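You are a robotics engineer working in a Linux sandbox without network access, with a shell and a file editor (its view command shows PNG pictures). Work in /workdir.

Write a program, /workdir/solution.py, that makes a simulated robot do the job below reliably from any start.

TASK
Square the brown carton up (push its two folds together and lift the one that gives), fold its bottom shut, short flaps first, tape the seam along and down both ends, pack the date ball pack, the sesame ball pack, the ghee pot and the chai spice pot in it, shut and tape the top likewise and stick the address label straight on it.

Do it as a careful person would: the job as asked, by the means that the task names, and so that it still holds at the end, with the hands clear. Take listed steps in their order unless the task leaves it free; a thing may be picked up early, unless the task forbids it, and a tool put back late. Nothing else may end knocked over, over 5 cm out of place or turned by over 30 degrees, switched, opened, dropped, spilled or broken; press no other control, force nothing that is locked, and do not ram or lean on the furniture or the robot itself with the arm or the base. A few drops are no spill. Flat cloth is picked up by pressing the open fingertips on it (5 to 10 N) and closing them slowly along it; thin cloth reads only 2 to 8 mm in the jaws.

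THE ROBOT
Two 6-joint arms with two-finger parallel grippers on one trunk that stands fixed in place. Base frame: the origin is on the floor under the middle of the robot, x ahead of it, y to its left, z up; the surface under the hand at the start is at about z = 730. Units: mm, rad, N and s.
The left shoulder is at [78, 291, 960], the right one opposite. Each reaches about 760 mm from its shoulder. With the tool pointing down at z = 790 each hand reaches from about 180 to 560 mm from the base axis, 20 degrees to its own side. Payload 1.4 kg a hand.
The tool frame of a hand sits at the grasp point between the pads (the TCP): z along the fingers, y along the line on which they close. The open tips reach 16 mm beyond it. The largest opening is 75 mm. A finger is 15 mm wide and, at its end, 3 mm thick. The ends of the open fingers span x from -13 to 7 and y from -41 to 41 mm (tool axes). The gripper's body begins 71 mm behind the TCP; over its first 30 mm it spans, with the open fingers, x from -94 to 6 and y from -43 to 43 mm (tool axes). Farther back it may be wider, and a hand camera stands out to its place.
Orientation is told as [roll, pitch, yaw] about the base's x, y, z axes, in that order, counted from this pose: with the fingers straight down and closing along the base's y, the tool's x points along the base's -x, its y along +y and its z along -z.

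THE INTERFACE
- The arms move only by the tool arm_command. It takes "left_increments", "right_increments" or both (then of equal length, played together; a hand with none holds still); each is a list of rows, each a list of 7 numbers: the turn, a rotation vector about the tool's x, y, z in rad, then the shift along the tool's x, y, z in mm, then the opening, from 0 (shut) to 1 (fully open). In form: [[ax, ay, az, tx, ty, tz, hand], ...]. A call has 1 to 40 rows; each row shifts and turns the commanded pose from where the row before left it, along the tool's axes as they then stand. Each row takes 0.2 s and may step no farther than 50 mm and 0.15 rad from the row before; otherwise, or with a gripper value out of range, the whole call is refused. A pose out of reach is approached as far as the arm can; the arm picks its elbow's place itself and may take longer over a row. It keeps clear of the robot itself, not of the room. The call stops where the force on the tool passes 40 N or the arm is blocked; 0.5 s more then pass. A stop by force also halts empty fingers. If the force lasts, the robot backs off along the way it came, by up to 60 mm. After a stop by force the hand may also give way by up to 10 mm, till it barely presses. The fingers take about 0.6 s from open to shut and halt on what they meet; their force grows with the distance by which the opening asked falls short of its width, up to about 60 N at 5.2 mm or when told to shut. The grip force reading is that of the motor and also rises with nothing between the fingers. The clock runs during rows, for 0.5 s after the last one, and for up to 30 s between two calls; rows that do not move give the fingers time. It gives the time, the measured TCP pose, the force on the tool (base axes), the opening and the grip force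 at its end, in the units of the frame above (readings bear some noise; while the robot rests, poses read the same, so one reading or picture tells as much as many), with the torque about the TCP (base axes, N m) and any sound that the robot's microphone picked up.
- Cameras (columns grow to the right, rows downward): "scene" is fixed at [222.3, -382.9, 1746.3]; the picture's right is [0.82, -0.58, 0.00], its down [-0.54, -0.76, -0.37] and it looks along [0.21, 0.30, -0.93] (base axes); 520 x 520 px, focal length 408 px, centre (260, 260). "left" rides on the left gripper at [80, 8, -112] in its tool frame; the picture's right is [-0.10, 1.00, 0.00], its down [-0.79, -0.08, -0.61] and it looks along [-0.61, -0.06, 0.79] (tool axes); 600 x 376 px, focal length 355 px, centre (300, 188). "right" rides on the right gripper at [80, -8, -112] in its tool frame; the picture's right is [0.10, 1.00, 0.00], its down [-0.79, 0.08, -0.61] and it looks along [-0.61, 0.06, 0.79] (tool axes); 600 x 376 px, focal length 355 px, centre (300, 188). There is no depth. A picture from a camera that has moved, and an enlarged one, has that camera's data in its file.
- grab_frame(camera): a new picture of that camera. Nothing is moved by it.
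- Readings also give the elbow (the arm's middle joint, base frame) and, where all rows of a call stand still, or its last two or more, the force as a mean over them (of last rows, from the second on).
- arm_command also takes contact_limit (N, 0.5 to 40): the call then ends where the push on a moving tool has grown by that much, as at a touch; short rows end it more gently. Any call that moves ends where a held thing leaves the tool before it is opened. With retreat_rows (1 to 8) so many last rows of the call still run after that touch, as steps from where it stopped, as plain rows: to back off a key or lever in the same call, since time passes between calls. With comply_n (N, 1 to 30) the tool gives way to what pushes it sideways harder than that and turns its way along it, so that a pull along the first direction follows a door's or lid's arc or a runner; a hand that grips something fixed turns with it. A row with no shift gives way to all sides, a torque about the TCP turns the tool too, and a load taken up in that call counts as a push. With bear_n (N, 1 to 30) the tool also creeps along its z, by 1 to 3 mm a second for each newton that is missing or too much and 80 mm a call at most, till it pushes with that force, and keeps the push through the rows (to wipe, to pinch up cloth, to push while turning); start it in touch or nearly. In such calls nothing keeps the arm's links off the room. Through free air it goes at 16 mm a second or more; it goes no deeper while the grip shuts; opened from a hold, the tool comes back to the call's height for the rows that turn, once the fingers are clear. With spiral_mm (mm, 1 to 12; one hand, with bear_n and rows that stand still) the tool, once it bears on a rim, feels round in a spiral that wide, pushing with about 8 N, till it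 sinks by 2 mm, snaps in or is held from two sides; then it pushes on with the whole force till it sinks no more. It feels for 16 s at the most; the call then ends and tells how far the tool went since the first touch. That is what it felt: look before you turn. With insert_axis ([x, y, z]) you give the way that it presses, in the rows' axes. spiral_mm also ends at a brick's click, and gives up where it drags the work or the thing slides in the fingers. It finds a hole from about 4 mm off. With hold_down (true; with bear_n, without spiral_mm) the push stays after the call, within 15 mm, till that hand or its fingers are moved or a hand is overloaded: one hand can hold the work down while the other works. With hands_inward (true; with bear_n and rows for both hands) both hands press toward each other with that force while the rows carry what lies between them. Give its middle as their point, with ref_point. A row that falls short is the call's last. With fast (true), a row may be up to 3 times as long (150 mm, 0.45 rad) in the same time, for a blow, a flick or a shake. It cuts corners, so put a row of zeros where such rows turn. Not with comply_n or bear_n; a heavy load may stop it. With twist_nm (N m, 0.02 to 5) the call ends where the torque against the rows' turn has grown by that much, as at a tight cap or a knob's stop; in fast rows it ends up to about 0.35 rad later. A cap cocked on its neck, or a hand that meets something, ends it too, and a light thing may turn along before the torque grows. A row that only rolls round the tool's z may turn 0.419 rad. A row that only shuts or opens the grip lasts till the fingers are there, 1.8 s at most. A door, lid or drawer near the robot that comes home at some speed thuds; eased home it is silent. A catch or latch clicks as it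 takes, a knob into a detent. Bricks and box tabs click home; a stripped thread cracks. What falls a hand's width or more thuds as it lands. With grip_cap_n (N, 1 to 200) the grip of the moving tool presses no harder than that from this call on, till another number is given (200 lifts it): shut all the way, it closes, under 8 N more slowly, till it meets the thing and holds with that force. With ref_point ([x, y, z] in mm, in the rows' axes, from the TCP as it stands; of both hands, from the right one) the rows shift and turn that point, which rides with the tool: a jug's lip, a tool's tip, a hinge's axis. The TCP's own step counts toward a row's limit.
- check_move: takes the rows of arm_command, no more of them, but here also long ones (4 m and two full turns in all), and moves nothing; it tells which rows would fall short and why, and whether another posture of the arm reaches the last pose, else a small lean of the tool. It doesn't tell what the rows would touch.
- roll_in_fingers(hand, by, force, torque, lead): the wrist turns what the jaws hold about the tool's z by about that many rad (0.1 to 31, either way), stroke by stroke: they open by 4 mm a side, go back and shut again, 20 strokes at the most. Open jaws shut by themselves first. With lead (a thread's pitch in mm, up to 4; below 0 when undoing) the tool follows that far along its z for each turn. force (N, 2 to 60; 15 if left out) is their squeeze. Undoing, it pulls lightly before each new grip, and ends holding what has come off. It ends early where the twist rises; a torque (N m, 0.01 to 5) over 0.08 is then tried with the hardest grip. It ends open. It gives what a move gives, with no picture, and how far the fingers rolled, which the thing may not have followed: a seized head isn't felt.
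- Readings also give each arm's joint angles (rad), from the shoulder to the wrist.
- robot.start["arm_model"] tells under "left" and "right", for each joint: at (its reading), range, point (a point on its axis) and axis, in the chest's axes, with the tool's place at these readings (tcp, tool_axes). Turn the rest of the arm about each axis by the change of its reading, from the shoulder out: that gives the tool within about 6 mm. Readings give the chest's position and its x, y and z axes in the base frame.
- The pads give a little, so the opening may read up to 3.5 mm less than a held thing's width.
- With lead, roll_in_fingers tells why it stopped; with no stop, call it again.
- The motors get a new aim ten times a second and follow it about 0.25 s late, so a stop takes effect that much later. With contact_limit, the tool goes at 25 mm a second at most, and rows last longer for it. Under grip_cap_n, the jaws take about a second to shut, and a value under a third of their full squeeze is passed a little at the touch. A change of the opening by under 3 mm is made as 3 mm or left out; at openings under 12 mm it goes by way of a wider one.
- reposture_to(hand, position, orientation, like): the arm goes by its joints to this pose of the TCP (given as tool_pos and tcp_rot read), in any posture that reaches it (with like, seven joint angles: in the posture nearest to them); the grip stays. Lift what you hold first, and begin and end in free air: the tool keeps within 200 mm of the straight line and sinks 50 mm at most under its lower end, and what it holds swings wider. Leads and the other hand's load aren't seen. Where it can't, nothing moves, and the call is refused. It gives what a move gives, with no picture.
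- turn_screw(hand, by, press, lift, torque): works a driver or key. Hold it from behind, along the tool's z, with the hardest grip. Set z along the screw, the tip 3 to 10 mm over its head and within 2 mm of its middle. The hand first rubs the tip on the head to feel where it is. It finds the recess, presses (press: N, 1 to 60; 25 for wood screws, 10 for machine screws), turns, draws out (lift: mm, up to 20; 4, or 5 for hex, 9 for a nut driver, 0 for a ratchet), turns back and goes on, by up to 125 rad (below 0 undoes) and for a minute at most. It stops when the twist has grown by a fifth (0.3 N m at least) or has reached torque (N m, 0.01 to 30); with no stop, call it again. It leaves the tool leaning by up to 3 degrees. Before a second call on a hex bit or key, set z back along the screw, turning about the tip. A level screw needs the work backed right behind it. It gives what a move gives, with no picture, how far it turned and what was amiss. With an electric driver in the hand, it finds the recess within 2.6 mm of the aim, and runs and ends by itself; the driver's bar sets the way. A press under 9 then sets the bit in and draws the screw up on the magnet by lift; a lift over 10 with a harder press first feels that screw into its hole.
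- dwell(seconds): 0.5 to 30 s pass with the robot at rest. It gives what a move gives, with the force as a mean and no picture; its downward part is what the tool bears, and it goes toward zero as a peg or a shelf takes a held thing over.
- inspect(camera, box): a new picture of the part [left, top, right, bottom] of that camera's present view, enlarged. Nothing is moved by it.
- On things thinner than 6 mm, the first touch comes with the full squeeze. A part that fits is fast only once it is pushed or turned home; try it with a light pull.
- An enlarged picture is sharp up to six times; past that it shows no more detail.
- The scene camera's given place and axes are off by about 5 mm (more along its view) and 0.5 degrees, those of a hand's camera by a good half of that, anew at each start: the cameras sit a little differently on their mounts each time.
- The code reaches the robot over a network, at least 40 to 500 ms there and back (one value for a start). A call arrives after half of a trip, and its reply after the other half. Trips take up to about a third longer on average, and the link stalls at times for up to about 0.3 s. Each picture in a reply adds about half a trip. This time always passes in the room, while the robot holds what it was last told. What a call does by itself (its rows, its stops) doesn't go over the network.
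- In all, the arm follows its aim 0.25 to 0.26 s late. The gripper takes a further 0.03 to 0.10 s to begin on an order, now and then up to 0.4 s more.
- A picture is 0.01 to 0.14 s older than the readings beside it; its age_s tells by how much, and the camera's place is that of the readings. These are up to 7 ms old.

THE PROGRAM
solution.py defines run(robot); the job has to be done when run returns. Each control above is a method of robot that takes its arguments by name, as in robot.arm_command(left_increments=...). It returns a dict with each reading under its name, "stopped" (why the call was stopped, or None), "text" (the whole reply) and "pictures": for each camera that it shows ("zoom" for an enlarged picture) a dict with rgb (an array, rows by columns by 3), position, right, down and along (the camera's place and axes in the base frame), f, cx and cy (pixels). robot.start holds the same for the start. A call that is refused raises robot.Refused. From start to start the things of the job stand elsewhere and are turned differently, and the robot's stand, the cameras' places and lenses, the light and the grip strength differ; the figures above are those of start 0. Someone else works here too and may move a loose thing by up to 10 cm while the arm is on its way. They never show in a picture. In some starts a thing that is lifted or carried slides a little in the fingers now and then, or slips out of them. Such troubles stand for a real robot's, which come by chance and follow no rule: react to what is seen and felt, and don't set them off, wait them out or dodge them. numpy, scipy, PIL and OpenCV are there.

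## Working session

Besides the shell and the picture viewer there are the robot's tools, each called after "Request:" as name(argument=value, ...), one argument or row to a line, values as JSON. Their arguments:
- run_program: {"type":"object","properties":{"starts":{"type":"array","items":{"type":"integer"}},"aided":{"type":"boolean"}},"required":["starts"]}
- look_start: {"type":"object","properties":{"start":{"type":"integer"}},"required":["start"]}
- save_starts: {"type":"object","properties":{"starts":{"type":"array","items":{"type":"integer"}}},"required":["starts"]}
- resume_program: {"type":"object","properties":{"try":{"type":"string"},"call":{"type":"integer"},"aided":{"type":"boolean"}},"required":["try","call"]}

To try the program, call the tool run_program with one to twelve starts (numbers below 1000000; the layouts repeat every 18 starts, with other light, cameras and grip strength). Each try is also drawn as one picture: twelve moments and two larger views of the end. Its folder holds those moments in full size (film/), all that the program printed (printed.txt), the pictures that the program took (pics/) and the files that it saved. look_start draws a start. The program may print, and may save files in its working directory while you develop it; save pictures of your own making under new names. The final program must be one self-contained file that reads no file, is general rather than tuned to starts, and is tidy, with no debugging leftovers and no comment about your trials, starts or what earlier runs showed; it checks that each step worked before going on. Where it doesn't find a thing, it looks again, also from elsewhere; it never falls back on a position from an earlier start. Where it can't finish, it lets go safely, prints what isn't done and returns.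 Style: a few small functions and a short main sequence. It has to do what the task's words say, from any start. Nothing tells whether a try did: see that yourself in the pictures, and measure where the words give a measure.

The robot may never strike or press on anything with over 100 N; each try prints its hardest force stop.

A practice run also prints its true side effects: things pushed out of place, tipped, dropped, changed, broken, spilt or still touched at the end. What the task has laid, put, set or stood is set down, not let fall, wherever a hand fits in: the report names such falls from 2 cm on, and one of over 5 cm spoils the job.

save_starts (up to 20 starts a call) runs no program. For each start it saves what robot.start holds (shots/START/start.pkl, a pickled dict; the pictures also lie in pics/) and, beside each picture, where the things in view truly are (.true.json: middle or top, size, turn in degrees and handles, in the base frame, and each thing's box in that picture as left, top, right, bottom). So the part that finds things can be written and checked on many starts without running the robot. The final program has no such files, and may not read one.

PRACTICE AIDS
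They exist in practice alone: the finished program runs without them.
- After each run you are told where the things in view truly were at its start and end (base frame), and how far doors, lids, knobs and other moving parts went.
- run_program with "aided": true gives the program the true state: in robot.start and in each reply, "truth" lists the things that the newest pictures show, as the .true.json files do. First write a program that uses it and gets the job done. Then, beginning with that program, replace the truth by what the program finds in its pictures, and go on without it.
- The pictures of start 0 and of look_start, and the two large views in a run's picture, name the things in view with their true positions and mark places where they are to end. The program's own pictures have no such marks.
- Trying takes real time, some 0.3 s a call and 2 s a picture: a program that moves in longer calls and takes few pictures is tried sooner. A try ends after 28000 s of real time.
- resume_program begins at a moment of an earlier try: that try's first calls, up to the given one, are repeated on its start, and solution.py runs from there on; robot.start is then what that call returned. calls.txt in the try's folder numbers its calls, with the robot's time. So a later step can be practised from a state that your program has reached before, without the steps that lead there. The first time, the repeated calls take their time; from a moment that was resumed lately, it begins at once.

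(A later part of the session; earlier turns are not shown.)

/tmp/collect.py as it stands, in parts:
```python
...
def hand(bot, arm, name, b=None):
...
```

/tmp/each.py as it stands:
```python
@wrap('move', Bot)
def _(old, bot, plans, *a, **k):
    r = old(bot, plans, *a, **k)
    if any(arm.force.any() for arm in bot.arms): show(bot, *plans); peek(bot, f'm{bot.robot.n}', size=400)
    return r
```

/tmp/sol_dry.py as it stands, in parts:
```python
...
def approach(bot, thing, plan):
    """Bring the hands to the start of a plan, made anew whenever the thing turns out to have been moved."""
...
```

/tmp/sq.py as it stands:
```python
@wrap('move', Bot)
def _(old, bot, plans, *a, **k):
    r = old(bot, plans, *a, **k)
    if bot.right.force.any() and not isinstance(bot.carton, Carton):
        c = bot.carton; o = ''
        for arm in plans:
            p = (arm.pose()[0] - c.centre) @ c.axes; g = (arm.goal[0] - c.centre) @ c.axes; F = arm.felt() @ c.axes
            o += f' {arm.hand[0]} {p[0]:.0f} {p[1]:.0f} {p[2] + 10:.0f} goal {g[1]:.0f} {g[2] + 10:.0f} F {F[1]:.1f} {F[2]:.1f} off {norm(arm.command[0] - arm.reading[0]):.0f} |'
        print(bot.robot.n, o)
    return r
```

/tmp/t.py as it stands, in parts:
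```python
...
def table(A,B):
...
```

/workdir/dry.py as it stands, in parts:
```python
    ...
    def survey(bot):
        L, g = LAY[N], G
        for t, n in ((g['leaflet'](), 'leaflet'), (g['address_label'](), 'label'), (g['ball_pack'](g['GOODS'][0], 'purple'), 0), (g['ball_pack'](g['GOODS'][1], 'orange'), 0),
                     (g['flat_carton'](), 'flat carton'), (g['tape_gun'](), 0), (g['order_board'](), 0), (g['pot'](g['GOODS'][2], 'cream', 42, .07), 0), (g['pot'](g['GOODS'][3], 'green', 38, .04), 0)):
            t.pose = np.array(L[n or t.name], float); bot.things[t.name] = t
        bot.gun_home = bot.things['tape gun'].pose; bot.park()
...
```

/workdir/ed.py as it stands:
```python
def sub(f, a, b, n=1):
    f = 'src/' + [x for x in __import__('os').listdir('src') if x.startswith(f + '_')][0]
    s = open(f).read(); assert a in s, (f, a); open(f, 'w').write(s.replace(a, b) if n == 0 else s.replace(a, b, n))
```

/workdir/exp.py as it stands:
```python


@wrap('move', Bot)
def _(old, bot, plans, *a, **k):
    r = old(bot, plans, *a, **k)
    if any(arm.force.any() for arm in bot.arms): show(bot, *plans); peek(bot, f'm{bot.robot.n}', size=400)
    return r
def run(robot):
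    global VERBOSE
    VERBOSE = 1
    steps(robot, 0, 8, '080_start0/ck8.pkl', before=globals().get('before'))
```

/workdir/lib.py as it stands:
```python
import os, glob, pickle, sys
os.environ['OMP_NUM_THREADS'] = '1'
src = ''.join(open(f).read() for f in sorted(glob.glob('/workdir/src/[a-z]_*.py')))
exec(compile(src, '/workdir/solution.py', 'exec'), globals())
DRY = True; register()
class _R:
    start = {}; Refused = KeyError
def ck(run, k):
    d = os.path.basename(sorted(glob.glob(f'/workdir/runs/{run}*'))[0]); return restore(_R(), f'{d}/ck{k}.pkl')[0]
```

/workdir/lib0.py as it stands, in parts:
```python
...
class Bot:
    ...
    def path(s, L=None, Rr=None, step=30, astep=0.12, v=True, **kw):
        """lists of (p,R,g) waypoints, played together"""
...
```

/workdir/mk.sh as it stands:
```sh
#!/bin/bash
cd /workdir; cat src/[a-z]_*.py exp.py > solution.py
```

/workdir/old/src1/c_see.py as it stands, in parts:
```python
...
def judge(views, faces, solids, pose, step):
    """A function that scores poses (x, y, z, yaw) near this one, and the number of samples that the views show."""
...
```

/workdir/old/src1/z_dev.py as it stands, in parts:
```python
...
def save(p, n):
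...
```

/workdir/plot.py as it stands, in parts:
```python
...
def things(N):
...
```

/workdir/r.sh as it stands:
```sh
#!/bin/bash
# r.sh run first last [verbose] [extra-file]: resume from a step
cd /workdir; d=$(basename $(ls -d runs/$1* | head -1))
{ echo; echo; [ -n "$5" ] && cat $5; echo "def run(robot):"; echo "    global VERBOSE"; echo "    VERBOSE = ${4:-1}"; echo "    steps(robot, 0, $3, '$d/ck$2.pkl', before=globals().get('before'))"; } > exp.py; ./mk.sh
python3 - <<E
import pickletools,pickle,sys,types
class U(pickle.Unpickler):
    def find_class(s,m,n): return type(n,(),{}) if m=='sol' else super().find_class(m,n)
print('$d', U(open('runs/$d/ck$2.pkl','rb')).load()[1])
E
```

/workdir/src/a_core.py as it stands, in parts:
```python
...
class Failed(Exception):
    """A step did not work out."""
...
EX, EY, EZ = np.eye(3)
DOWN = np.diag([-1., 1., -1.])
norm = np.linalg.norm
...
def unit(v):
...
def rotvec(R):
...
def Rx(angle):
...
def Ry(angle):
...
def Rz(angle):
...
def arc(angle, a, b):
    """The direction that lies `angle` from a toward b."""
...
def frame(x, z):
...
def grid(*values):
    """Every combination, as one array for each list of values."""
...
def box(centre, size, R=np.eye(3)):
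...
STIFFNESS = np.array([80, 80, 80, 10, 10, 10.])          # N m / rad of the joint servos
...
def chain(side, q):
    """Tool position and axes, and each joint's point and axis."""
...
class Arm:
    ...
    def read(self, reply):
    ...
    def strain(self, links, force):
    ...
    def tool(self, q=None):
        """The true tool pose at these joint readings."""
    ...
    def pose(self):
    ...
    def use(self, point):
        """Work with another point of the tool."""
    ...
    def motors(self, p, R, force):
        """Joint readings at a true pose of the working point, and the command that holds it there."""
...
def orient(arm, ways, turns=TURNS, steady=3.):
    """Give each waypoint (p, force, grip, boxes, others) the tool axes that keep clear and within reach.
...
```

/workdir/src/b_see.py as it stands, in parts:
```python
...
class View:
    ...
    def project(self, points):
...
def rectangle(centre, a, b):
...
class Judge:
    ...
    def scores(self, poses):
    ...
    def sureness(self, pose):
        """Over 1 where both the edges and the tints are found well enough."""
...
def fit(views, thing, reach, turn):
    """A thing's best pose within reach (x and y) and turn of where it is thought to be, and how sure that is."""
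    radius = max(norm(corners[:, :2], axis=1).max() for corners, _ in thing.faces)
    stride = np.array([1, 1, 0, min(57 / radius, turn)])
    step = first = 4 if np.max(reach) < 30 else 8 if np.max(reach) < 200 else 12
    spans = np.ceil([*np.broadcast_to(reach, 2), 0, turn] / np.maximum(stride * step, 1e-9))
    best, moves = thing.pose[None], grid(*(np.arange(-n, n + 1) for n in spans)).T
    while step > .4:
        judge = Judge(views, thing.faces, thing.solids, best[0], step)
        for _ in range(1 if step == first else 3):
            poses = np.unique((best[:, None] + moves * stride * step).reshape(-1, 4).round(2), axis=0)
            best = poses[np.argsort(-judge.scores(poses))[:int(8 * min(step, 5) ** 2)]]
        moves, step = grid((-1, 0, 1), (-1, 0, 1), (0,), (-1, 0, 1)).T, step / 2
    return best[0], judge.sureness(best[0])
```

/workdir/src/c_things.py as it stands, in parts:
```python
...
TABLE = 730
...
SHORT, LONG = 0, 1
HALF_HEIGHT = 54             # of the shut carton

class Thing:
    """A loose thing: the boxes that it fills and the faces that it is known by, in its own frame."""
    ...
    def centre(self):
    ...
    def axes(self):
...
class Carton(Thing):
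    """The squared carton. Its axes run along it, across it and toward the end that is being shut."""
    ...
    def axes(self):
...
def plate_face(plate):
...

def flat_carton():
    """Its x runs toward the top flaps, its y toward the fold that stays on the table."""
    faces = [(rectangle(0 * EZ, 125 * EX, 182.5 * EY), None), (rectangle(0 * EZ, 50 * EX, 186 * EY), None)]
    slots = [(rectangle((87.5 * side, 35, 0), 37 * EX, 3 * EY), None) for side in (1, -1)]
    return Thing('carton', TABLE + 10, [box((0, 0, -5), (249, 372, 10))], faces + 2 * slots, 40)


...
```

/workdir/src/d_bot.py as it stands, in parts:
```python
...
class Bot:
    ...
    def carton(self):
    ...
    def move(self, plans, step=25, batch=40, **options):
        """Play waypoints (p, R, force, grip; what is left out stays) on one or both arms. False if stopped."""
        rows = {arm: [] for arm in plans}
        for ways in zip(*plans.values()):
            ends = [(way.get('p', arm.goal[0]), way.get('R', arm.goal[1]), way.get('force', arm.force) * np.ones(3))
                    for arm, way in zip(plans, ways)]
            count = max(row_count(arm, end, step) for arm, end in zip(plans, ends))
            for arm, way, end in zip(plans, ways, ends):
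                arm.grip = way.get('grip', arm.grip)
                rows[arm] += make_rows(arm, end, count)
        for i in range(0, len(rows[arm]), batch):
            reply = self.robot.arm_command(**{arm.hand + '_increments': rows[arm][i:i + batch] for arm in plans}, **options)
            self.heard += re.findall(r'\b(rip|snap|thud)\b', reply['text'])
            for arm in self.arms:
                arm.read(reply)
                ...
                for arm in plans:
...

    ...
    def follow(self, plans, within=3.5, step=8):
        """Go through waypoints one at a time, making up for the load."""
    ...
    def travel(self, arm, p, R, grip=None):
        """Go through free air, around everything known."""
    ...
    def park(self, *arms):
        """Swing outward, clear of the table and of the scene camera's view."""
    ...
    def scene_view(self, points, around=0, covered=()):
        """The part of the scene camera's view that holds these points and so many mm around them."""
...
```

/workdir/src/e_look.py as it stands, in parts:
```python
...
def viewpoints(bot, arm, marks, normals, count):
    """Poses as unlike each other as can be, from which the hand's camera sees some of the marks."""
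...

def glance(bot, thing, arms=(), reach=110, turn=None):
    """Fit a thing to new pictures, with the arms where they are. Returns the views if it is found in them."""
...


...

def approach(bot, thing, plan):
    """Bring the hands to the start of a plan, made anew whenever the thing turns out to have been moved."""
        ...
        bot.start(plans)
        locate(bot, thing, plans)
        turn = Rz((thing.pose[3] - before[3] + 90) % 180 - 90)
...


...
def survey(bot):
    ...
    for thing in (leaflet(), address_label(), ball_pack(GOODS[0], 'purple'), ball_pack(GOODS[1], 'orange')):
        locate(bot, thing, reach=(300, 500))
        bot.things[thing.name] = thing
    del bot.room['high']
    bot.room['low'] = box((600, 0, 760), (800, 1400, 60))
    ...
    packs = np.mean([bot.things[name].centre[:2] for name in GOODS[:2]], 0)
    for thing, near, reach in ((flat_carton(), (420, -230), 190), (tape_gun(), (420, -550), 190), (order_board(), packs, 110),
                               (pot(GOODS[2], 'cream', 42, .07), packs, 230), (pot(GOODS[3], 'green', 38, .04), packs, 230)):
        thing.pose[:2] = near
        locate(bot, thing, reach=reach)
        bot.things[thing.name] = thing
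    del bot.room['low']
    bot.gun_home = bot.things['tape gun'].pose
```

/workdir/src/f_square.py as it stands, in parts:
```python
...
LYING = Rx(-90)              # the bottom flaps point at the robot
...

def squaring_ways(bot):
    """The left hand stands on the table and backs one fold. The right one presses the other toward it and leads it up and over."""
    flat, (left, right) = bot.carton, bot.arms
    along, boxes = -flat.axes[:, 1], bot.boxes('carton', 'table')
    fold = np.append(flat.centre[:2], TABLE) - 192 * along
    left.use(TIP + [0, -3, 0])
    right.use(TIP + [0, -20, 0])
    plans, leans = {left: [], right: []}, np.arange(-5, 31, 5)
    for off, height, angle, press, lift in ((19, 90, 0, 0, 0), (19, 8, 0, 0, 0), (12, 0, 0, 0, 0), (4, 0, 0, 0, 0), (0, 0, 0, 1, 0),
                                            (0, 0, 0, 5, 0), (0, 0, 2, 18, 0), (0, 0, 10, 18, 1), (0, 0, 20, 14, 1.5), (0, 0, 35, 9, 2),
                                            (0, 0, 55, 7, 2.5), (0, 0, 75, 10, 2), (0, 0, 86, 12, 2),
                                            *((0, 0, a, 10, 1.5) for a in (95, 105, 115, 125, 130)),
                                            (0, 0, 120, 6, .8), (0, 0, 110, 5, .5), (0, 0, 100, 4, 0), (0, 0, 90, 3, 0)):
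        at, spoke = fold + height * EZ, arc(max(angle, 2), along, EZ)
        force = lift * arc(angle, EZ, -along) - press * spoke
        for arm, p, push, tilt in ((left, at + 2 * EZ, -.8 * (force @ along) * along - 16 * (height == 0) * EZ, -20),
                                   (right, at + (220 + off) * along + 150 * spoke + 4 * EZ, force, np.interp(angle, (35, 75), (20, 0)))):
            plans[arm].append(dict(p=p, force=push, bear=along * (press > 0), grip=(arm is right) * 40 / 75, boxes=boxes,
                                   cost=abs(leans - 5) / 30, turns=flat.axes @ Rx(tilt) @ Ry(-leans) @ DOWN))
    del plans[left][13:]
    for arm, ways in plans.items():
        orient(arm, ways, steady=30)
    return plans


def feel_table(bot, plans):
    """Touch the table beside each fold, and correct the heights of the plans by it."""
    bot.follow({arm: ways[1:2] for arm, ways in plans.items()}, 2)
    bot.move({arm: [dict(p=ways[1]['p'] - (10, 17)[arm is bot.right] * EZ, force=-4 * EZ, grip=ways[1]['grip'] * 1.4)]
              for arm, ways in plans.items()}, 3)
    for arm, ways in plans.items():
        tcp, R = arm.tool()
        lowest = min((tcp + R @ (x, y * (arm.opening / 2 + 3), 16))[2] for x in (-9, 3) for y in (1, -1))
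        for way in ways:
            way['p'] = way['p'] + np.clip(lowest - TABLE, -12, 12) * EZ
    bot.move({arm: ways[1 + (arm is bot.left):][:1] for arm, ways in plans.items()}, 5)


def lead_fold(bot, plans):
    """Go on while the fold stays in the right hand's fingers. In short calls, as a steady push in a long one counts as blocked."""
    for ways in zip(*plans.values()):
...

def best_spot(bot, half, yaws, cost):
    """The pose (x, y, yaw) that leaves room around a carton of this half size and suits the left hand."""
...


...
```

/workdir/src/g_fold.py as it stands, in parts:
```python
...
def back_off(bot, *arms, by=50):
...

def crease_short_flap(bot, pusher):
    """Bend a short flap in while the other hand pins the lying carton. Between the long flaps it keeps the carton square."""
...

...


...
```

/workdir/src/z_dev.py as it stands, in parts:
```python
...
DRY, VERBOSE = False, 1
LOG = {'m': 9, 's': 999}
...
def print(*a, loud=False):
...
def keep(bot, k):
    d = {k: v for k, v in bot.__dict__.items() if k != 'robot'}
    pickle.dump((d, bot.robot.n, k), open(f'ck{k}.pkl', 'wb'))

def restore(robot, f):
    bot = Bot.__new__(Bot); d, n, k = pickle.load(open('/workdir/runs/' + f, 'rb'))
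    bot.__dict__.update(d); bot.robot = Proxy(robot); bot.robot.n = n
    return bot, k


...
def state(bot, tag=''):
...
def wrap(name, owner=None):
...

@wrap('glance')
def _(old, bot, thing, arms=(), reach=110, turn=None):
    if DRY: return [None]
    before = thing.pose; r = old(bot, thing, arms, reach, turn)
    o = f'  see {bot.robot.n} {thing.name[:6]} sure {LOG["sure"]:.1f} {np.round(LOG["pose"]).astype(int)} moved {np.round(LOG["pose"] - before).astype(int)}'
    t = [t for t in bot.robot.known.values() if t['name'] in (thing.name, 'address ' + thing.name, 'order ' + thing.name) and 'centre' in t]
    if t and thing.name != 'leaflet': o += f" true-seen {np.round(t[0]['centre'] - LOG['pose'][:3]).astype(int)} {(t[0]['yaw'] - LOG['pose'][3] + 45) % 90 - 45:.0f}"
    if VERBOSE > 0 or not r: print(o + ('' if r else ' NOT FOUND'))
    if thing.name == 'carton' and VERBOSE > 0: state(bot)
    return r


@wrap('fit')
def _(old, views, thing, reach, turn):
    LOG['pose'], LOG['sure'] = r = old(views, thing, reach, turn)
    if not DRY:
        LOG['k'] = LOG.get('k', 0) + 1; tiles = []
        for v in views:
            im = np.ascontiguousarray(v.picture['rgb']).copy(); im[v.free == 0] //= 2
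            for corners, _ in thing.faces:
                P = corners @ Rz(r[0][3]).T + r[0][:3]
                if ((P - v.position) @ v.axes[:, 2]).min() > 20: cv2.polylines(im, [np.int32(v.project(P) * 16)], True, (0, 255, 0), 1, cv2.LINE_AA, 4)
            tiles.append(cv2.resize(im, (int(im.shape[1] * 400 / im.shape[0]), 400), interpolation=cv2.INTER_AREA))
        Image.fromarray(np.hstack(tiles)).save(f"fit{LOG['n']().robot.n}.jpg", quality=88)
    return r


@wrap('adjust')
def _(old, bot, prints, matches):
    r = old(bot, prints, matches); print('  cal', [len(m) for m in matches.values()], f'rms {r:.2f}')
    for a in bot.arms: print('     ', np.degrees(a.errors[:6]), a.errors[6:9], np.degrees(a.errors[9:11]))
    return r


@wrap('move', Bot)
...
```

```bash
cd /workdir; cut -c1-200 runs/083_start13/log.txt; dmesg 2>/dev/null | tail -3; ./r.sh 080_start0 8 8 1 /tmp/each.py
```

```text
  see 107 carton sure 2.4 [ 470 -225  740   26] moved [0 0 0 0]
  T 107  [('', ([442.0, -160.0, 732.0], -64.0)), ('left', 2.0)]
112  l -1 196 2 goal 192 0 F -2.3 -6.8 off 25 | r -4 -197 7 goal -197 0 F -0.4 -5.8 off 20 |
122  r -0 -176 8 goal -178 10 F 0.7 -0.0 off 8 |
123  r 0 -176 9 goal -178 10 F 0.8 0.2 off 8 |
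125  l -4 195 2 goal 192 2 F -5.6 -17.8 off 62 | r -0 -176 10 goal -178 10 F 4.8 0.2 off 36 |
  !! 129 stopped in row 4 (right hand): the arm was blocked (hand on something outside); the commanded pose is now the measured one
  FAILED the fold slips from the fingers ['square:1084', 'lead_fold:1076'] step 2
    129  l [377.1 -46.8 732.5] e [0. 0. 0.] [0. 0. 0.] F [-0. -0.  0.] o 0.0
    129  r [ 552.6 -387.8  738.7] e [0. 0. 0.] [0. 0. 0.] F [ 0.1  0.1 -0.2] o 39.5
#2 square the carton @100 t290 cpu 4 m 0.21 s 25 g 36 
  T 130 s2 [('', ([440.0, -150.0, 732.0], -65.0)), ('left', 2.0)]
080_start0 230
```

```bash
cd /workdir; cat > /tmp/off.py <<'E'
import sys; sys.path.insert(0,'/workdir')
from lib import *
for N in (0,2,3,6,9,13):
    bot = ck(f'080_start{N}', 2); plans = squaring_ways(bot); along = -bot.carton.axes[:,1]; o = f'{N}'
    for arm, F in ((bot.left, 18*along - 3*EZ), (bot.left, 14.4*along - 16*EZ), (bot.right, -18*along)):
        w = plans[arm][6]; q, c = arm.motors(w['p'], w['R'], F); a, b = chain(arm.side, q), chain(arm.side, c)
        o += f' | {arm.hand[0]} {norm(a[0]-b[0]):.0f} mm {norm(rotvec(a[1].T@b[1])):.2f} rad q {abs(q-c).max():.2f}'
    print(o)
E
python3 /tmp/off.py
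```

```text
0 | l 96 mm 0.34 rad q 0.23 | l 49 mm 0.12 rad q 0.13 | r 88 mm 0.37 rad q 0.31
2 | l 103 mm 0.37 rad q 0.25 | l 44 mm 0.12 rad q 0.15 | r 93 mm 0.39 rad q 0.30
3 | l 110 mm 0.36 rad q 0.26 | l 92 mm 0.24 rad q 0.16 | r 84 mm 0.38 rad q 0.31
6 | l 129 mm 0.45 rad q 0.34 | l 42 mm 0.16 rad q 0.19 | r 105 mm 0.44 rad q 0.27
9 | l 136 mm 0.47 rad q 0.37 | l 39 mm 0.14 rad q 0.20 | r 119 mm 0.51 rad q 0.33
13 | l 143 mm 0.49 rad q 0.38 | l 41 mm 0.17 rad q 0.20 | r 123 mm 0.50 rad q 0.31
```

```bash
cd /workdir; python3 - <<'E'
from ed import sub
sub('d', "def move(self, plans, step=25, batch=40, **options):", "def move(self, plans, step=25, **options):")
sub('d', "range(0, len(rows[arm]), batch):", "range(0, len(rows[arm]), 40):")
sub('d', "rows[arm][i:i + batch]", "rows[arm][i:i + 40]")
sub('f', " In short calls, as a steady push in a long one counts as blocked.", "")
sub('f', "zip(plans, ways)}, 5, 4)", "zip(plans, ways)}, 5)")
sub('a', '''    def aim(self, p, R, force):
''', '''    def bearable(self, p, R, force, **_):
        """As much of a force as leaves the command near enough for the robot not to count as blocked."""
        here, there = chain(self.side, np.stack(self.motors(p, R, force)))[0]
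        return force * 108 / max(norm(there - here), 108)

    def aim(self, p, R, force):
''')
sub('f', '''        orient(arm, ways, steady=30)
    return plans
''', '''        orient(arm, ways, steady=30)
        for way in ways:
            way['force'] = arm.bearable(**way)
    return plans
''')
E
./r.sh 080_start13 2 2 1 /tmp/sq.py; cat /tmp/d2.txt
```

```text
080_start13 100
=== layout 11
#21 pull @353 t793 cpu 0 m 0.23 s -9l[ 486 -181  758] g 41 <<<
END 35 @ 608
station [ 440. -130.  132.] real 82
=== layout 12
```

Request:
resume_program(
  try="080_start13",
  call=100,
  aided=true,
)

```text
start 13: the program ran to its end; ended at 287 s after 24 calls; force stops 0; side effects: post carton right is still touched; picture: runs/084_start13/film.png
truly, at the start (base frame, mm): brown carton middle [442.0, -160.0, 732.0], turned -64.0 degrees; date ball pack middle [489.0, 282.0, 761.0], turned -15.0 degrees; brown carton inside top [402.0, -180.0, 808.0], turned -64.0 degrees; sesame ball pack middle [467.0, 200.0, 761.0], turned -15.0 degrees; ghee pot middle [399.0, 119.0, 763.0], turned -15.0 degrees; chai spice pot middle [486.0, 96.0, 761.0], turned -15.0 degrees; address label middle [648.0, -33.0, 805.0], turned -97.0 degrees; brown carton left bottom flap middle [350.0, -166.0, 738.0], turned to 0.0 degrees (shut 90.0, open 0.0); brown carton front bottom flap middle [362.0, -199.0, 732.0], turned to 0.0 degrees (shut 90.0, open 0.0); brown carton left wall middle [427.0, -129.0, 738.0], turned to 2.0 degrees (shut 90.0, open 0.0); brown carton left top flap middle [503.0, -92.0, 738.0], turned to 0.0 degrees (shut 90.0, open 0.0); brown carton back bottom flap middle [427.0, -334.0, 741.0], turned to 0.0 degrees (shut 90.0, open 0.0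); brown carton front top flap middle [522.0, -122.0, 732.0], turned to 0.0 degrees (shut 90.0, open 0.0); brown carton back wall middle [507.0, -295.0, 741.0], turned to 178.0 degrees (shut 90.0, open 0.0); brown carton back top flap middle [587.0, -257.0, 741.0], turned to 0.0 degrees (shut 90.0, open 0.0); order board middle [464.0, 185.0, 736.0], turned -15.0 degrees
truly, at the end (base frame, mm): brown carton middle [439.0, -150.0, 732.0], turned -65.0 degrees; date ball pack middle [489.0, 282.0, 761.0], turned -15.0 degrees; brown carton inside top [398.0, -169.0, 808.0], turned -65.0 degrees; sesame ball pack middle [467.0, 200.0, 761.0], turned -15.0 degrees; ghee pot middle [399.0, 119.0, 763.0], turned -15.0 degrees; chai spice pot middle [486.0, 96.0, 761.0], turned -15.0 degrees; address label middle [648.0, -33.0, 805.0], turned -97.0 degrees; brown carton right wall middle [517.0, -318.0, 734.0], turned to 2.0 degrees (shut 90.0, open 0.0); brown carton left wall middle [424.0, -118.0, 738.0], turned to 2.0 degrees (shut 90.0, open 0.0); brown carton back wall middle [502.0, -286.0, 741.0], turned to 178.0 degrees (shut 90.0, open 0.0); brown carton right bottom flap middle [440.0, -353.0, 734.0], turned to -0.0 degrees (shut 90.0, open 0.0); brown carton left bottom flap middle [347.0, -154.0, 738.0], turned to 0.0 degrees (shut 90.0, open 0.0); brown carton right top flap middle [594.0, -281.0, 734.0], turned to -0.0 degrees (shut 90.0, open 0.0); brown carton left top flap middle [501.0, -82.0, 738.0], turned to 0.0 degrees (shut 90.0, open 0.0); brown carton back bottom flap middle [422.0, -323.0, 741.0], turned to 0.0 degrees (shut 90.0, open 0.0); brown carton back top flap middle [583.0, -248.0, 741.0], turned to 0.0 degrees (shut 90.0, open 0.0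)
truly, parts that move: brown carton left bottom flap turns from 90 (shut) to 0 (open) degrees: 0 at the start, 0 to 0 on the way, 0 at the end; brown carton front bottom flap turns from 90 (shut) to 0 (open) degrees: 0 at the start, 0 to 0 on the way, 0 at the end; brown carton left wall turns from 90 (shut) to 0 (open) degrees: 2 at the start, 2 to 2 on the way, 2 at the end; brown carton left top flap turns from 90 (shut) to 0 (open) degrees: 0 at the start, 0 to 0 on the way, 0 at the end; brown carton back bottom flap turns from 90 (shut) to 0 (open) degrees: 0 at the start, 0 to 0 on the way, 0 at the end; brown carton front top flap turns from 90 (shut) to 0 (open) degrees: 0 at the start, 0 to 0 on the way, 0 at the end; brown carton back wall turns from 90 (shut) to 0 (open) degrees: 178 at the start, 178 to 178 on the way, 178 at the end; brown carton back top flap turns from 90 (shut) to 0 (open) degrees: 0 at the start, 0 to 0 on the way, 0 at the end
  FAILED the fold slips from the fingers ['square:1091', 'lead_fold:1083'] step 2
```

```bash
cd /workdir; cut -c1-200 runs/084_start13/log.txt; ./r.sh 080_start0 8 8 1 /tmp/each.py
```

```text
  see 107 carton sure 2.4 [ 470 -224  740   26] moved [0 0 0 0]
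  T 107  [('', ([442.0, -160.0, 732.0], -64.0)), ('left', 2.0)]
111  l -1 196 2 goal 192 0 F -2.4 -7.3 off 26 | r -2 -194 6 goal -197 0 F -0.1 -6.5 off 24 |
121  r -1 -176 9 goal -178 9 F 1.0 -0.1 off 8 |
122  l -4 195 2 goal 192 2 F -5.8 -18.4 off 62 | r 0 -176 9 goal -178 9 F 4.9 -0.2 off 37 |
  !! 123 stopped in row 20 (right hand): the arm was blocked (hand on something outside); the commanded pose is now the measured one
  FAILED the fold slips from the fingers ['square:1091', 'lead_fold:1083'] step 2
    123  l [376.  -44.9 732.7] e [0. 0. 0.] [0. 0. 0.] F [-0.  -0.  -0.1] o 0.0
    123  r [ 557.8 -389.6  737.7] e [0. 0. 0.] [0. 0. 0.] F [ 0.1  0.1 -0. ] o 39.5
#2 square the carton @100 t286 cpu 4 m 0.21 s 25 g 36 
  T 124 s2 [('', ([439.0, -150.0, 732.0], -65.0)), ('left', 2.0)]
080_start0 230
```

```bash
cd /workdir; python3 - <<'E'
from ed import sub
sub('a', '''    def bearable(self, p, R, force, **_):
        """As much of a force as leaves the command near enough for the robot not to count as blocked."""
        here, there = chain(self.side, np.stack(self.motors(p, R, force)))[0]
        return force * 108 / max(norm(there - here), 108)
''', '''    def strained(self):
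        """Whether the joints give so far that the robot would count the arm as blocked after a second."""
        return norm(self.strain(chain(self.side, self.q), self.force) / STIFFNESS) > .26
''')
sub('f', '''        for way in ways:
            way['force'] = arm.bearable(**way)
''', '')
sub('d', "        rows = {arm: [] for arm in plans}\n", "        rows, strained = {arm: [] for arm in plans}, any(arm.strained() for arm in plans)\n")
sub('d', "        for i in range(0, len(rows[arm]), 40):\n", "        batch = 1 if strained or any(arm.strained() for arm in plans) else 40\n        for i in range(0, len(rows[arm]), batch):\n")
sub('d', "rows[arm][i:i + 40]", "rows[arm][i:i + batch]")
E
./r.sh 080_start13 2 2 1 /tmp/sq.py; cat /tmp/d2.txt
```

```text
080_start13 100
=== layout 11
#21 pull @353 t793 cpu 0 m 0.23 s -9l[ 486 -181  758] g 41 <<<
END 35 @ 608
station [ 440. -130.  132.] real 82
=== layout 12
END 35 @ 587
station [ 450. -100.  136.] real 84
=== layout 13
```

Request:
resume_program(
  try="080_start13",
  call=100,
  aided=true,
)

```text
start 13: the program ran to its end; ended at 295 s after 37 calls; force stops 0; side effects: none; picture: runs/085_start13/film.png
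truly, at the start (base frame, mm): brown carton middle [442.0, -160.0, 732.0], turned -64.0 degrees; date ball pack middle [489.0, 282.0, 761.0], turned -15.0 degrees; brown carton inside top [402.0, -180.0, 808.0], turned -64.0 degrees; sesame ball pack middle [467.0, 200.0, 761.0], turned -15.0 degrees; ghee pot middle [399.0, 119.0, 763.0], turned -15.0 degrees; chai spice pot middle [486.0, 96.0, 761.0], turned -15.0 degrees; address label middle [648.0, -33.0, 805.0], turned -97.0 degrees; brown carton left bottom flap middle [350.0, -166.0, 738.0], turned to 0.0 degrees (shut 90.0, open 0.0); brown carton front bottom flap middle [362.0, -199.0, 732.0], turned to 0.0 degrees (shut 90.0, open 0.0); brown carton left wall middle [427.0, -129.0, 738.0], turned to 2.0 degrees (shut 90.0, open 0.0); brown carton left top flap middle [503.0, -92.0, 738.0], turned to 0.0 degrees (shut 90.0, open 0.0); brown carton back bottom flap middle [427.0, -334.0, 741.0], turned to 0.0 degrees (shut 90.0, open 0.0); brown carton front top flap middle [522.0, -122.0, 732.0], turned to 0.0 degrees (shut 90.0, open 0.0); brown carton back wall middle [507.0, -295.0, 741.0], turned to 178.0 degrees (shut 90.0, open 0.0); brown carton back top flap middle [587.0, -257.0, 741.0], turned to 0.0 degrees (shut 90.0, open 0.0); order board middle [464.0, 185.0, 736.0], turned -15.0 degrees
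truly, at the end (base frame, mm): brown carton middle [439.0, -150.0, 732.0], turned -65.0 degrees; date ball pack middle [489.0, 282.0, 761.0], turned -15.0 degrees; brown carton inside top [399.0, -169.0, 808.0], turned -65.0 degrees; sesame ball pack middle [467.0, 200.0, 761.0], turned -15.0 degrees; ghee pot middle [399.0, 119.0, 763.0], turned -15.0 degrees; chai spice pot middle [486.0, 96.0, 761.0], turned -15.0 degrees; address label middle [648.0, -33.0, 805.0], turned -97.0 degrees; brown carton right wall middle [519.0, -317.0, 734.0], turned to 2.0 degrees (shut 90.0, open 0.0); brown carton left wall middle [424.0, -118.0, 738.0], turned to 2.0 degrees (shut 90.0, open 0.0); brown carton right bottom flap middle [442.0, -353.0, 734.0], turned to -0.0 degrees (shut 90.0, open 0.0); brown carton back wall middle [504.0, -285.0, 741.0], turned to 178.0 degrees (shut 90.0, open 0.0); brown carton left bottom flap middle [348.0, -154.0, 738.0], turned to 0.0 degrees (shut 90.0, open 0.0); brown carton right top flap middle [596.0, -280.0, 734.0], turned to -0.0 degrees (shut 90.0, open 0.0); brown carton back bottom flap middle [423.0, -323.0, 741.0], turned to 0.0 degrees (shut 90.0, open 0.0); brown carton left top flap middle [501.0, -81.0, 738.0], turned to 0.0 degrees (shut 90.0, open 0.0); brown carton back top flap middle [584.0, -247.0, 741.0], turned to 0.0 degrees (shut 90.0, open 0.0)
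truly, parts that move: brown carton left bottom flap turns from 90 (shut) to 0 (open) degrees: 0 at the start, 0 to 0 on the way, 0 at the end; brown carton front bottom flap turns from 90 (shut) to 0 (open) degrees: 0 at the start, 0 to 0 on the way, 0 at the end; brown carton left wall turns from 90 (shut) to 0 (open) degrees: 2 at the start, 2 to 2 on the way, 2 at the end; brown carton left top flap turns from 90 (shut) to 0 (open) degrees: 0 at the start, 0 to 0 on the way, 0 at the end; brown carton back bottom flap turns from 90 (shut) to 0 (open) degrees: 0 at the start, 0 to 0 on the way, 0 at the end; brown carton front top flap turns from 90 (shut) to 0 (open) degrees: 0 at the start, 0 to 0 on the way, 0 at the end; brown carton back wall turns from 90 (shut) to 0 (open) degrees: 178 at the start, 178 to 178 on the way, 178 at the end; brown carton back top flap turns from 90 (shut) to 0 (open) degrees: 0 at the start, 0 to 0 on the way, 0 at the end
  FAILED the fold slips from the fingers ['square:1089', 'lead_fold:1081'] step 2
```

```bash
cd /workdir; cut -c1-200 runs/085_start13/log.txt; ./r.sh 080_start0 8 8 1 /tmp/each.py
```

```text
  see 107 carton sure 2.3 [ 470 -225  740   26] moved [0 0 0 0]
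  T 107  [('', ([442.0, -160.0, 732.0], -64.0)), ('left', 2.0)]
112  l -3 197 2 goal 192 -0 F -2.4 -7.0 off 25 | r -2 -197 7 goal -197 0 F -0.0 -5.8 off 20 |
122  r -1 -176 9 goal -178 10 F 1.0 0.4 off 8 |
123  l -5 196 2 goal 192 1 F -5.9 -18.3 off 62 | r 0 -175 9 goal -178 10 F 5.0 0.5 off 36 |
  !! 136 stopped in row 1 (right hand): the arm was blocked (hand on something outside); the commanded pose is now the measured one
  FAILED the fold slips from the fingers ['square:1089', 'lead_fold:1081'] step 2
    136  l [375.5 -46.5 731.9] e [0. 0. 0.] [0. 0. 0.] F [-0.   0.   0.2] o 0.0
    136  r [ 554.7 -387.2  738.7] e [0. 0. 0.] [0. 0. 0.] F [ 0.1  0.  -0.1] o 39.5
#2 square the carton @100 t295 cpu 4 m 0.21 s 25 g 36 
  T 137 s2 [('', ([439.0, -150.0, 732.0], -65.0)), ('left', 2.0)]
080_start0 230
```

```bash
cd /workdir; python3 - <<'E'
from ed import sub
sub('a', '''    def strained(self):
        """Whether the joints give so far that the robot would count the arm as blocked after a second."""
        return norm(self.strain(chain(self.side, self.q), self.force) / STIFFNESS) > .26

''', '')
sub('d', "        rows, strained = {arm: [] for arm in plans}, any(arm.strained() for arm in plans)\n", "        rows = {arm: [] for arm in plans}\n")
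sub('d', "        batch = 1 if strained or any(arm.strained() for arm in plans) else 40\n        for i in range(0, len(rows[arm]), batch):\n", "        for i in range(0, len(rows[arm]), 40):\n")
sub('d', "rows[arm][i:i + batch]", "rows[arm][i:i + 40]")

sub('c', '''def flat_carton():
    """Its x runs toward the top flaps, its y toward the fold that stays on the table."""
    faces = [(rectangle(0 * EZ, 125 * EX, 182.5 * EY), None), (rectangle(0 * EZ, 50 * EX, 186 * EY), None)]
    slots = [(rectangle((87.5 * side, 35, 0), 37 * EX, 3 * EY), None) for side in (1, -1)]
    return Thing('carton', TABLE + 10, [box((0, 0, -5), (249, 372, 10))], faces + 2 * slots, 40)
''', '''def tube(angle):
    """The carton as it lies, opened by an angle. Its x runs toward the top flaps, its y toward the fold that stays on the table."""
    if angle == FLAT:
        solids = [box((0, 0, -5), (249, 372, 10))]
        faces = [rectangle(0 * EZ, 125 * EX, 182.5 * EY), rectangle(0 * EZ, 50 * EX, 186 * EY)]
        faces += 2 * [rectangle((87.5 * side, 35, 0), 37 * EX, 3 * EY) for side in (1, -1)]
    else:
        folds = np.cumsum([(0, 186, -8), -222 * EY, 152 * arc(angle, -EY, EZ), 222 * EY], 0)
        solids = [box((a + b) / 2, (249, norm(b - a) - 4, 4), frame(EX, np.cross(EX, unit(b - a)))) for a, b in zip(folds, np.roll(folds, 1, 0))]
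        faces = [plate_face((centre, half * [k, 1, 1], R))[0] for centre, half, R in solids for k in (1, .4)]
    carton = Thing('carton', TABLE + 10, solids, [(face, None) for face in faces], 40)
    carton.angle = angle
    return carton
''')
sub('c', "HALF_HEIGHT = 54 ", "FLAT = 2                     # the angle between the flat carton's walls\nHALF_HEIGHT = 54 ")
sub('e', "(flat_carton(), (420", "(tube(FLAT), (420")

s = open('src/f_square.py').read()
a, b = s.index('def squaring_ways'), s.index('def best_spot')
s = s[:a] + '''def squaring_ways(bot):
    """The left hand stands on the table and backs one fold. The right one presses the other toward it and leads it up and over.

    Each bears with a corner of a fingertip at the very height of its crease; higher or lower, the push holds the carton shut."""
    carton, (left, right) = bot.carton, bot.arms
    along, boxes, first = -carton.axes[:, 1], bot.boxes('carton', 'table'), carton.angle
    fold = np.append(carton.centre[:2], TABLE + 4) - 192 * along
    left.use([-9, -6, 16])
    right.use([-9, -20, 16])
    stops = [(19, 90, first, 0, 0), (19, 8, first, 0, 0), (12, 0, first, 0, 0), (4, 0, first, 0, 0), (0, 0, first, 1, 0), (0, 0, first, 6, 0)]
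    stops += [(0, 0, *stop) for stop in ((8, 11, .3), (8, 25, .3), (10, 11, .5), (20, 11, 1.5), (32, 11, 2), (45, 9, 2), (58, 8, 2.5),
                                         (75, 10, 2), (86, 12, 2), *((a, 10, 1.5) for a in (95, 105, 115, 125, 130))) if stop[0] > first]
    stops += [(0, 0, *stop) for stop in ((120, 6, .8), (110, 5, .5), (100, 4, 0), (90, 3, 0))]
    plans, leans = {left: [], right: []}, np.arange(0, 31, 5)
    for off, height, angle, press, lift in stops:
        at, spoke = fold + height * EZ, arc(angle, along, EZ)
        force = lift * arc(angle, EZ, -along) - press * spoke
        for arm, p, push, tilt in ((left, at, -.8 * (force @ along) * along - 16 * (height == 0) * EZ, -20),
                                   (right, at + (220 + off) * along + 150 * spoke + .4 * EZ, force, np.interp(angle, (35, 75), (20, 0)))):
            plans[arm].append(dict(p=p, force=push, bear=along * (press > 0), grip=(40 if arm is right else 6) / 75, boxes=boxes, angle=angle,
                                   cost=abs(leans - 5) / 30, turns=carton.axes @ Rx(tilt) @ Ry(-leans) @ DOWN))
    del plans[left][-9:]
    for arm, ways in plans.items():
        orient(arm, ways, steady=30)
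    return plans


def feel_table(bot, plans):
    """Touch the table beside each fold, and correct the heights of the plans by it."""
    bot.follow({arm: ways[1:2] for arm, ways in plans.items()}, 2)
    bot.move({arm: [dict(p=ways[1]['p'] - (10, 17)[arm is bot.right] * EZ, force=-4 * EZ, grip=ways[1]['grip'] * (1, 1.4)[arm is bot.right])]
              for arm, ways in plans.items()}, 3)
    for arm, ways in plans.items():
        tcp, R = arm.tool()
        lowest = min((tcp + R @ (x, y * (arm.opening / 2 + 3), 16))[2] for x in (-9, 3) for y in (1, -1))
        for way in ways:
            way['p'] = way['p'] + np.clip(lowest - TABLE, -12, 12) * EZ
    bot.move({arm: ways[1 + (arm is bot.left):][:1] for arm, ways in plans.items()}, 5)


def lead_fold(bot, plans, step=5):
    """Go on while the fold stays in the right hand's fingers."""
    if not bot.move(plans, step) or norm(bot.right.pose()[0] - bot.right.goal[0]) > 45:
        raise Failed('the fold slips from the fingers')
    return norm(bot.right.pose()[0] - bot.left.pose()[0])


def push_open(bot, higher):
    left, right = bot.arms
    plans = approach(bot, bot.carton, lambda: squaring_ways(bot))
    flat, along = bot.carton.angle == FLAT, -bot.carton.axes[:, 1]
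    feel_table(bot, plans if flat else {left: plans[left]})
    for way in plans[right][:8]:
        way['p'] = way['p'] + higher * EZ
    bot.follow({right: plans[right][1 + flat:5]}, .7, 4)

    def go(first, last, step=5):
        return lead_fold(bot, {arm: ways[first:last] for arm, ways in plans.items()}, step)
    done = 5
    if flat:
        span, done = go(5, 7), 11
        go(7, 9, 25)
        if go(9, done) > span - 5:
            bot.move({arm: [ways[k] for k in (9, 6, 4, 2)] for arm, ways in plans.items()}, 5)
            raise Failed('the fold does not give')
    for k in range(done, len(plans[left])):
        go(k, k + 1)
    bot.go(left, 6, p=left.goal[0] - 15 * along + 12 * EZ, force=0)
    bot.go(left, p=left.goal[0] - 45 * along + 110 * EZ)
    bot.park(left)
    for way in plans[right][-9:]:
        lead_fold(bot, {right: [way]})
    bot.go(right, 3, p=right.goal[0] + 25 * EZ + 15 * along, force=0)


def square(bot):
    """Creases spring back, so the carton is led far beyond square; where it does not stay so, again."""
    for higher in (0, 1.5, -1.5, 0, 3):
        try:
            push_open(bot, higher)
        except Failed as trouble:
            print('Squaring:', trouble)
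            withdraw(bot)
        shapes = [tube(angle) for angle in (FLAT, *range(14, 95, 8))]
        for shape in shapes:
            shape.pose = bot.carton.pose
        carton = recognise(bot, shapes, 70, 20)
        if carton.angle > 75:
            middle = carton.centre + carton.axes @ (75 * EY + 76 * arc(carton.angle, -EY, EZ))
            bot.things['carton'] = Carton([*middle[:2], TABLE + 79, carton.pose[3] + 90], LYING)
            return
    raise Failed('the carton does not stay square')


''' + s[b:]
open('src/f_square.py', 'w').write(s)
E
cat /tmp/d2.txt; grep -n "fit(" src/*.py
```

```text
=== layout 11
#21 pull @353 t793 cpu 0 m 0.23 s -9l[ 486 -181  758] g 41 <<<
END 35 @ 608
station [ 440. -130.  132.] real 82
=== layout 12
END 35 @ 587
station [ 450. -100.  136.] real 84
=== layout 13
END 35 @ 602
station [ 450. -100.  136.] real 81
=== layout 14
END 35 @ 601
station [ 450. -100.  136.] real 80
=== layout 15
src/b_see.py:151:def fit(views, thing, reach, turn):
src/e_look.py:33:    pose, sure = fit(views, thing, reach, thing.turn if turn is None else turn)
```

```bash
cd /workdir; python3 - <<'E'
from ed import sub
sub('b', '''"""A thing's best pose within reach (x and y) and turn of where it is thought to be, and how sure that is."""''',
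 '''"""A thing's best pose within reach (x and y) and turn of where it is thought to be; its score, and how sure it is."""''')
sub('b', "return best[0], judge.sureness(best[0])", "return best[0], judge.scores(best[:1])[0], judge.sureness(best[0])")
s = open('src/e_look.py').read()
a, b = s.index('def glance'), s.index('def approach')
s = s[:a] + '''def glance(bot, shapes, arms, reach, turn):
    """Fit the shapes that a thing may have to new pictures, with the arms where they are. True if it is found."""
    name = shapes[0].name
    covered = [b for other in ('leaflet', 'label') if other in bot.things and name not in (other, 'carton') for b in bot.things[other].boxes()]
    bot.views = [bot.scene_view(np.vstack([shape.corners() for shape in shapes]), np.max(reach) + 15, covered), *map(bot.hand_view, arms)]
    pose, _, sure, shape = max(((*fit(bot.views, shape, reach, turn or shape.turn), shape) for shape in shapes), key=lambda found: found[1])
    if sure > 1:
        shape.pose, bot.things[name] = pose, shape
    return sure > 1


def locate(bot, *shapes, arms=(), reach=110, turn=None):
    """Find a thing near where it was; else with the arms out of the way; else with a hand's camera, further off."""
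    thing, wide = shapes[0], np.maximum(reach, 190)
    if glance(bot, shapes, arms, reach, turn):
        return bot.things[thing.name]
    bot.park()
    if glance(bot, shapes, (), wide, turn):
        return bot.things[thing.name]
    arm = bot.left if thing.centre[1] > -100 else bot.right
    marks = thing.centre + np.column_stack([*grid(*[np.linspace(-100, 100, 5)] * 2), np.zeros(25)])
    for p, R in viewpoints(bot, arm, marks, EZ, 5):
        bot.travel(arm, p, R, 1)
        if glance(bot, shapes, [arm], wide, turn):
            return bot.things[thing.name]
    raise Failed(f'the {thing.name} is not to be seen')


''' + s[b:]
s = s.replace("locate(bot, thing, plans)", "locate(bot, thing, arms=plans)")
s = s.replace("        locate(bot, thing, reach=(300, 500))\n        bot.things[thing.name] = thing\n", "        locate(bot, thing, reach=(300, 500))\n")
s = s.replace("        locate(bot, thing, reach=reach)\n        bot.things[thing.name] = thing\n", "        locate(bot, thing, reach=reach)\n")
open('src/e_look.py', 'w').write(s)
sub('f', "            withdraw(bot)\n        shapes", "        withdraw(bot)\n        shapes")
sub('f', "recognise(bot, shapes, 70, 20)", "locate(bot, *shapes, reach=70, turn=20)")
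sub('f', "    bot.go(right, 3, p=right.goal[0] + 25 * EZ + 15 * along, force=0)\n", "    bot.go(right, 3, p=right.goal[0] + 25 * EZ + 15 * along, force=0)\n")
sub('g', '''def crease_short_flap''', '''def withdraw(bot):
    """Take the hands off whatever they touch, and park."""
    for arm in bot.arms:
        arm.goal = arm.pose()
    back_off(bot, *(arm for arm in bot.arms if arm.goal[0][2] < 950), by=40)
    bot.park()


def crease_short_flap''')
sub('d', "        for ways in zip(*plans.values()):\n            ends", "        if not plans:\n            return True\n        for ways in zip(*plans.values()):\n            ends")
s = open('src/z_dev.py').read()
a, b = s.index("@wrap('glance')"), s.index("@wrap('adjust')")
s = s[:a] + '''@wrap('glance')
def _(old, bot, shapes, arms, reach, turn):
    if DRY:
        bot.things[shapes[0].name] = DRYPICK(shapes); bot.views = []; return True
    before = shapes[0].pose; LOG['fits'] = []; r = old(bot, shapes, arms, reach, turn)
    k = int(np.argmax([f[1] for f in LOG['fits']])); pose, score, sure = LOG['fits'][k]; thing = shapes[k]
    o = f'  see {bot.robot.n} {thing.name[:6]} sure {sure:.1f} {np.round(pose).astype(int)} moved {np.round(pose - before).astype(int)}'
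    if len(shapes) > 1: o += f" best {k} {getattr(thing, 'angle', '')} of {[round(float(f[1])) for f in LOG['fits']]}"
    t = [t for t in bot.robot.known.values() if t['name'] in (thing.name, 'address ' + thing.name, 'order ' + thing.name) and 'centre' in t]
    if t and thing.name != 'leaflet': o += f" true-seen {np.round(t[0]['centre'] - pose[:3]).astype(int)} {(t[0]['yaw'] - pose[3] + 45) % 90 - 45:.0f}"
    if VERBOSE > 0 or not r: print(o + ('' if r else ' NOT FOUND'))
    if thing.name == 'carton' and VERBOSE > 0: state(bot)
    tiles = []
    for v in bot.views:
        im = np.ascontiguousarray(v.picture['rgb']).copy(); im[v.free == 0] //= 2
        for corners, _ in thing.faces:
            P = corners @ Rz(pose[3]).T + pose[:3]
            if ((P - v.position) @ v.axes[:, 2]).min() > 20: cv2.polylines(im, [np.int32(v.project(P) * 16)], True, (0, 255, 0), 1, cv2.LINE_AA, 4)
        tiles.append(cv2.resize(im, (int(im.shape[1] * 400 / im.shape[0]), 400), interpolation=cv2.INTER_AREA))
    Image.fromarray(np.hstack(tiles)).save(f"fit{bot.robot.n}.jpg", quality=88)
    return r


def DRYPICK(shapes):
    return shapes[-2] if hasattr(shapes[0], 'angle') and len(shapes) > 1 else shapes[0]


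@wrap('fit')
def _(old, views, thing, reach, turn):
    LOG.setdefault('fits', []).append(old(views, thing, reach, turn))
    return LOG['fits'][-1]


''' + s[b:]
s = s.replace("if k != 'robot'}", "if k not in ('robot', 'views')}")
s = s.replace("bot.robot.n = n\n", "bot.robot.n = n\n    if 'carton' in bot.things and not isinstance(bot.carton, Carton): bot.carton.__dict__.setdefault('angle', 2)\n")
open('src/z_dev.py', 'w').write(s)
for f in ('dry.py', 'plot.py'):
    s = open(f).read().replace("g['flat_carton']()", "g['tube'](2)").replace("flat_carton()", "tube(2)"); open(f, 'w').write(s)
E
grep -n "locate(" src/*.py | grep -v "def "; export OMP_NUM_THREADS=1; V=0 python3 dry.py 0-3 13; ./r.sh 080_start13 2 2 1 /tmp/sq.py; cat /tmp/d2.txt | tail -n +14
```

```text
src/e_look.py:61:        locate(bot, thing, arms=plans)
src/e_look.py:198:        locate(bot, thing, reach=(300, 500))
src/e_look.py:203:        locate(bot, thing, reach=28, turn=5)
src/e_look.py:208:        locate(bot, thing, reach=reach)
src/f_square.py:112:        carton = locate(bot, *shapes, reach=70, turn=20)
src/f_square.py:175:    locate(bot, carton, reach=50, turn=15)
src/f_square.py:194:    locate(bot, bot.carton, reach=50, turn=20)
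src/f_square.py:211:    locate(bot, carton, reach=60, turn=20)
src/k_main.py:7:    return locate(bot, bot.carton)
=== layout 13
#0 survey @0 t9 cpu 0 m 0.16 s 999 g 28 
#1 clear gun @2 t34 cpu 0 m 0.25 s 999 g 45 
#2 square the carton @16 t116 cpu 1 m 0.19 s 19 g 35 
#3 turn gun @49 t143 cpu 0 m 0.27 s 999 g 47 
END 4 @ 63
station None real 1
080_start13 100
=== layout 15
END 35 @ 601
station [ 450. -100.  136.] real 77
=== layout 16
```

Request:
resume_program(
  try="080_start13",
  call=100,
  aided=true,
)

```text
start 13: the program ran to its end; ended at 615 s after 164 calls; force stops 0; side effects: none; picture: runs/086_start13/film.png
truly, at the start (base frame, mm): brown carton middle [442.0, -160.0, 732.0], turned -64.0 degrees; date ball pack middle [489.0, 282.0, 761.0], turned -15.0 degrees; brown carton inside top [402.0, -180.0, 808.0], turned -64.0 degrees; sesame ball pack middle [467.0, 200.0, 761.0], turned -15.0 degrees; ghee pot middle [399.0, 119.0, 763.0], turned -15.0 degrees; chai spice pot middle [486.0, 96.0, 761.0], turned -15.0 degrees; address label middle [648.0, -33.0, 805.0], turned -97.0 degrees; brown carton left bottom flap middle [350.0, -166.0, 738.0], turned to 0.0 degrees (shut 90.0, open 0.0); brown carton front bottom flap middle [362.0, -199.0, 732.0], turned to 0.0 degrees (shut 90.0, open 0.0); brown carton left wall middle [427.0, -129.0, 738.0], turned to 2.0 degrees (shut 90.0, open 0.0); brown carton left top flap middle [503.0, -92.0, 738.0], turned to 0.0 degrees (shut 90.0, open 0.0); brown carton back bottom flap middle [427.0, -334.0, 741.0], turned to 0.0 degrees (shut 90.0, open 0.0); brown carton front top flap middle [522.0, -122.0, 732.0], turned to 0.0 degrees (shut 90.0, open 0.0); brown carton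 back wall middle [507.0, -295.0, 741.0], turned to 178.0 degrees (shut 90.0, open 0.0); brown carton back top flap middle [587.0, -257.0, 741.0], turned to 0.0 degrees (shut 90.0, open 0.0); order board middle [464.0, 185.0, 736.0], turned -15.0 degrees
truly, at the end (base frame, mm): brown carton middle [452.0, -193.0, 732.0], turned -66.0 degrees; date ball pack middle [489.0, 282.0, 761.0], turned -15.0 degrees; brown carton inside top [411.0, -211.0, 808.0], turned -66.0 degrees; sesame ball pack middle [467.0, 200.0, 761.0], turned -15.0 degrees; ghee pot middle [399.0, 119.0, 763.0], turned -15.0 degrees; chai spice pot middle [456.0, 96.0, 761.0], turned -12.0 degrees; address label middle [648.0, -33.0, 805.0], turned -97.0 degrees; order board middle [464.0, 185.0, 736.0], turned -15.0 degrees
truly, parts that move: brown carton left bottom flap turns from 90 (shut) to 0 (open) degrees: 0 at the start, 0 to 0 on the way, 0 at the end; brown carton front bottom flap turns from 90 (shut) to 0 (open) degrees: 0 at the start, 0 to 0.2 on the way, 0.2 at the end; brown carton left wall turns from 90 (shut) to 0 (open) degrees: 2 at the start, 2 to 2.1 on the way, 2 at the end; brown carton left top flap turns from 90 (shut) to 0 (open) degrees: 0 at the start, 0 to 0 on the way, 0 at the end; brown carton back bottom flap turns from 90 (shut) to 0 (open) degrees: 0 at the start, 0 to 0 on the way, 0 at the end; brown carton front top flap turns from 90 (shut) to 0 (open) degrees: 0 at the start, 0 to 0 on the way, 0 at the end; brown carton back wall turns from 90 (shut) to 0 (open) degrees: 178 at the start, 178 to 178 on the way, 178 at the end; brown carton back top flap turns from 90 (shut) to 0 (open) degrees: 0 at the start, -0.3 to 0 on the way, -0.3 at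 the end
  FAILED the carton does not stay square ['square:1131'] step 2
```

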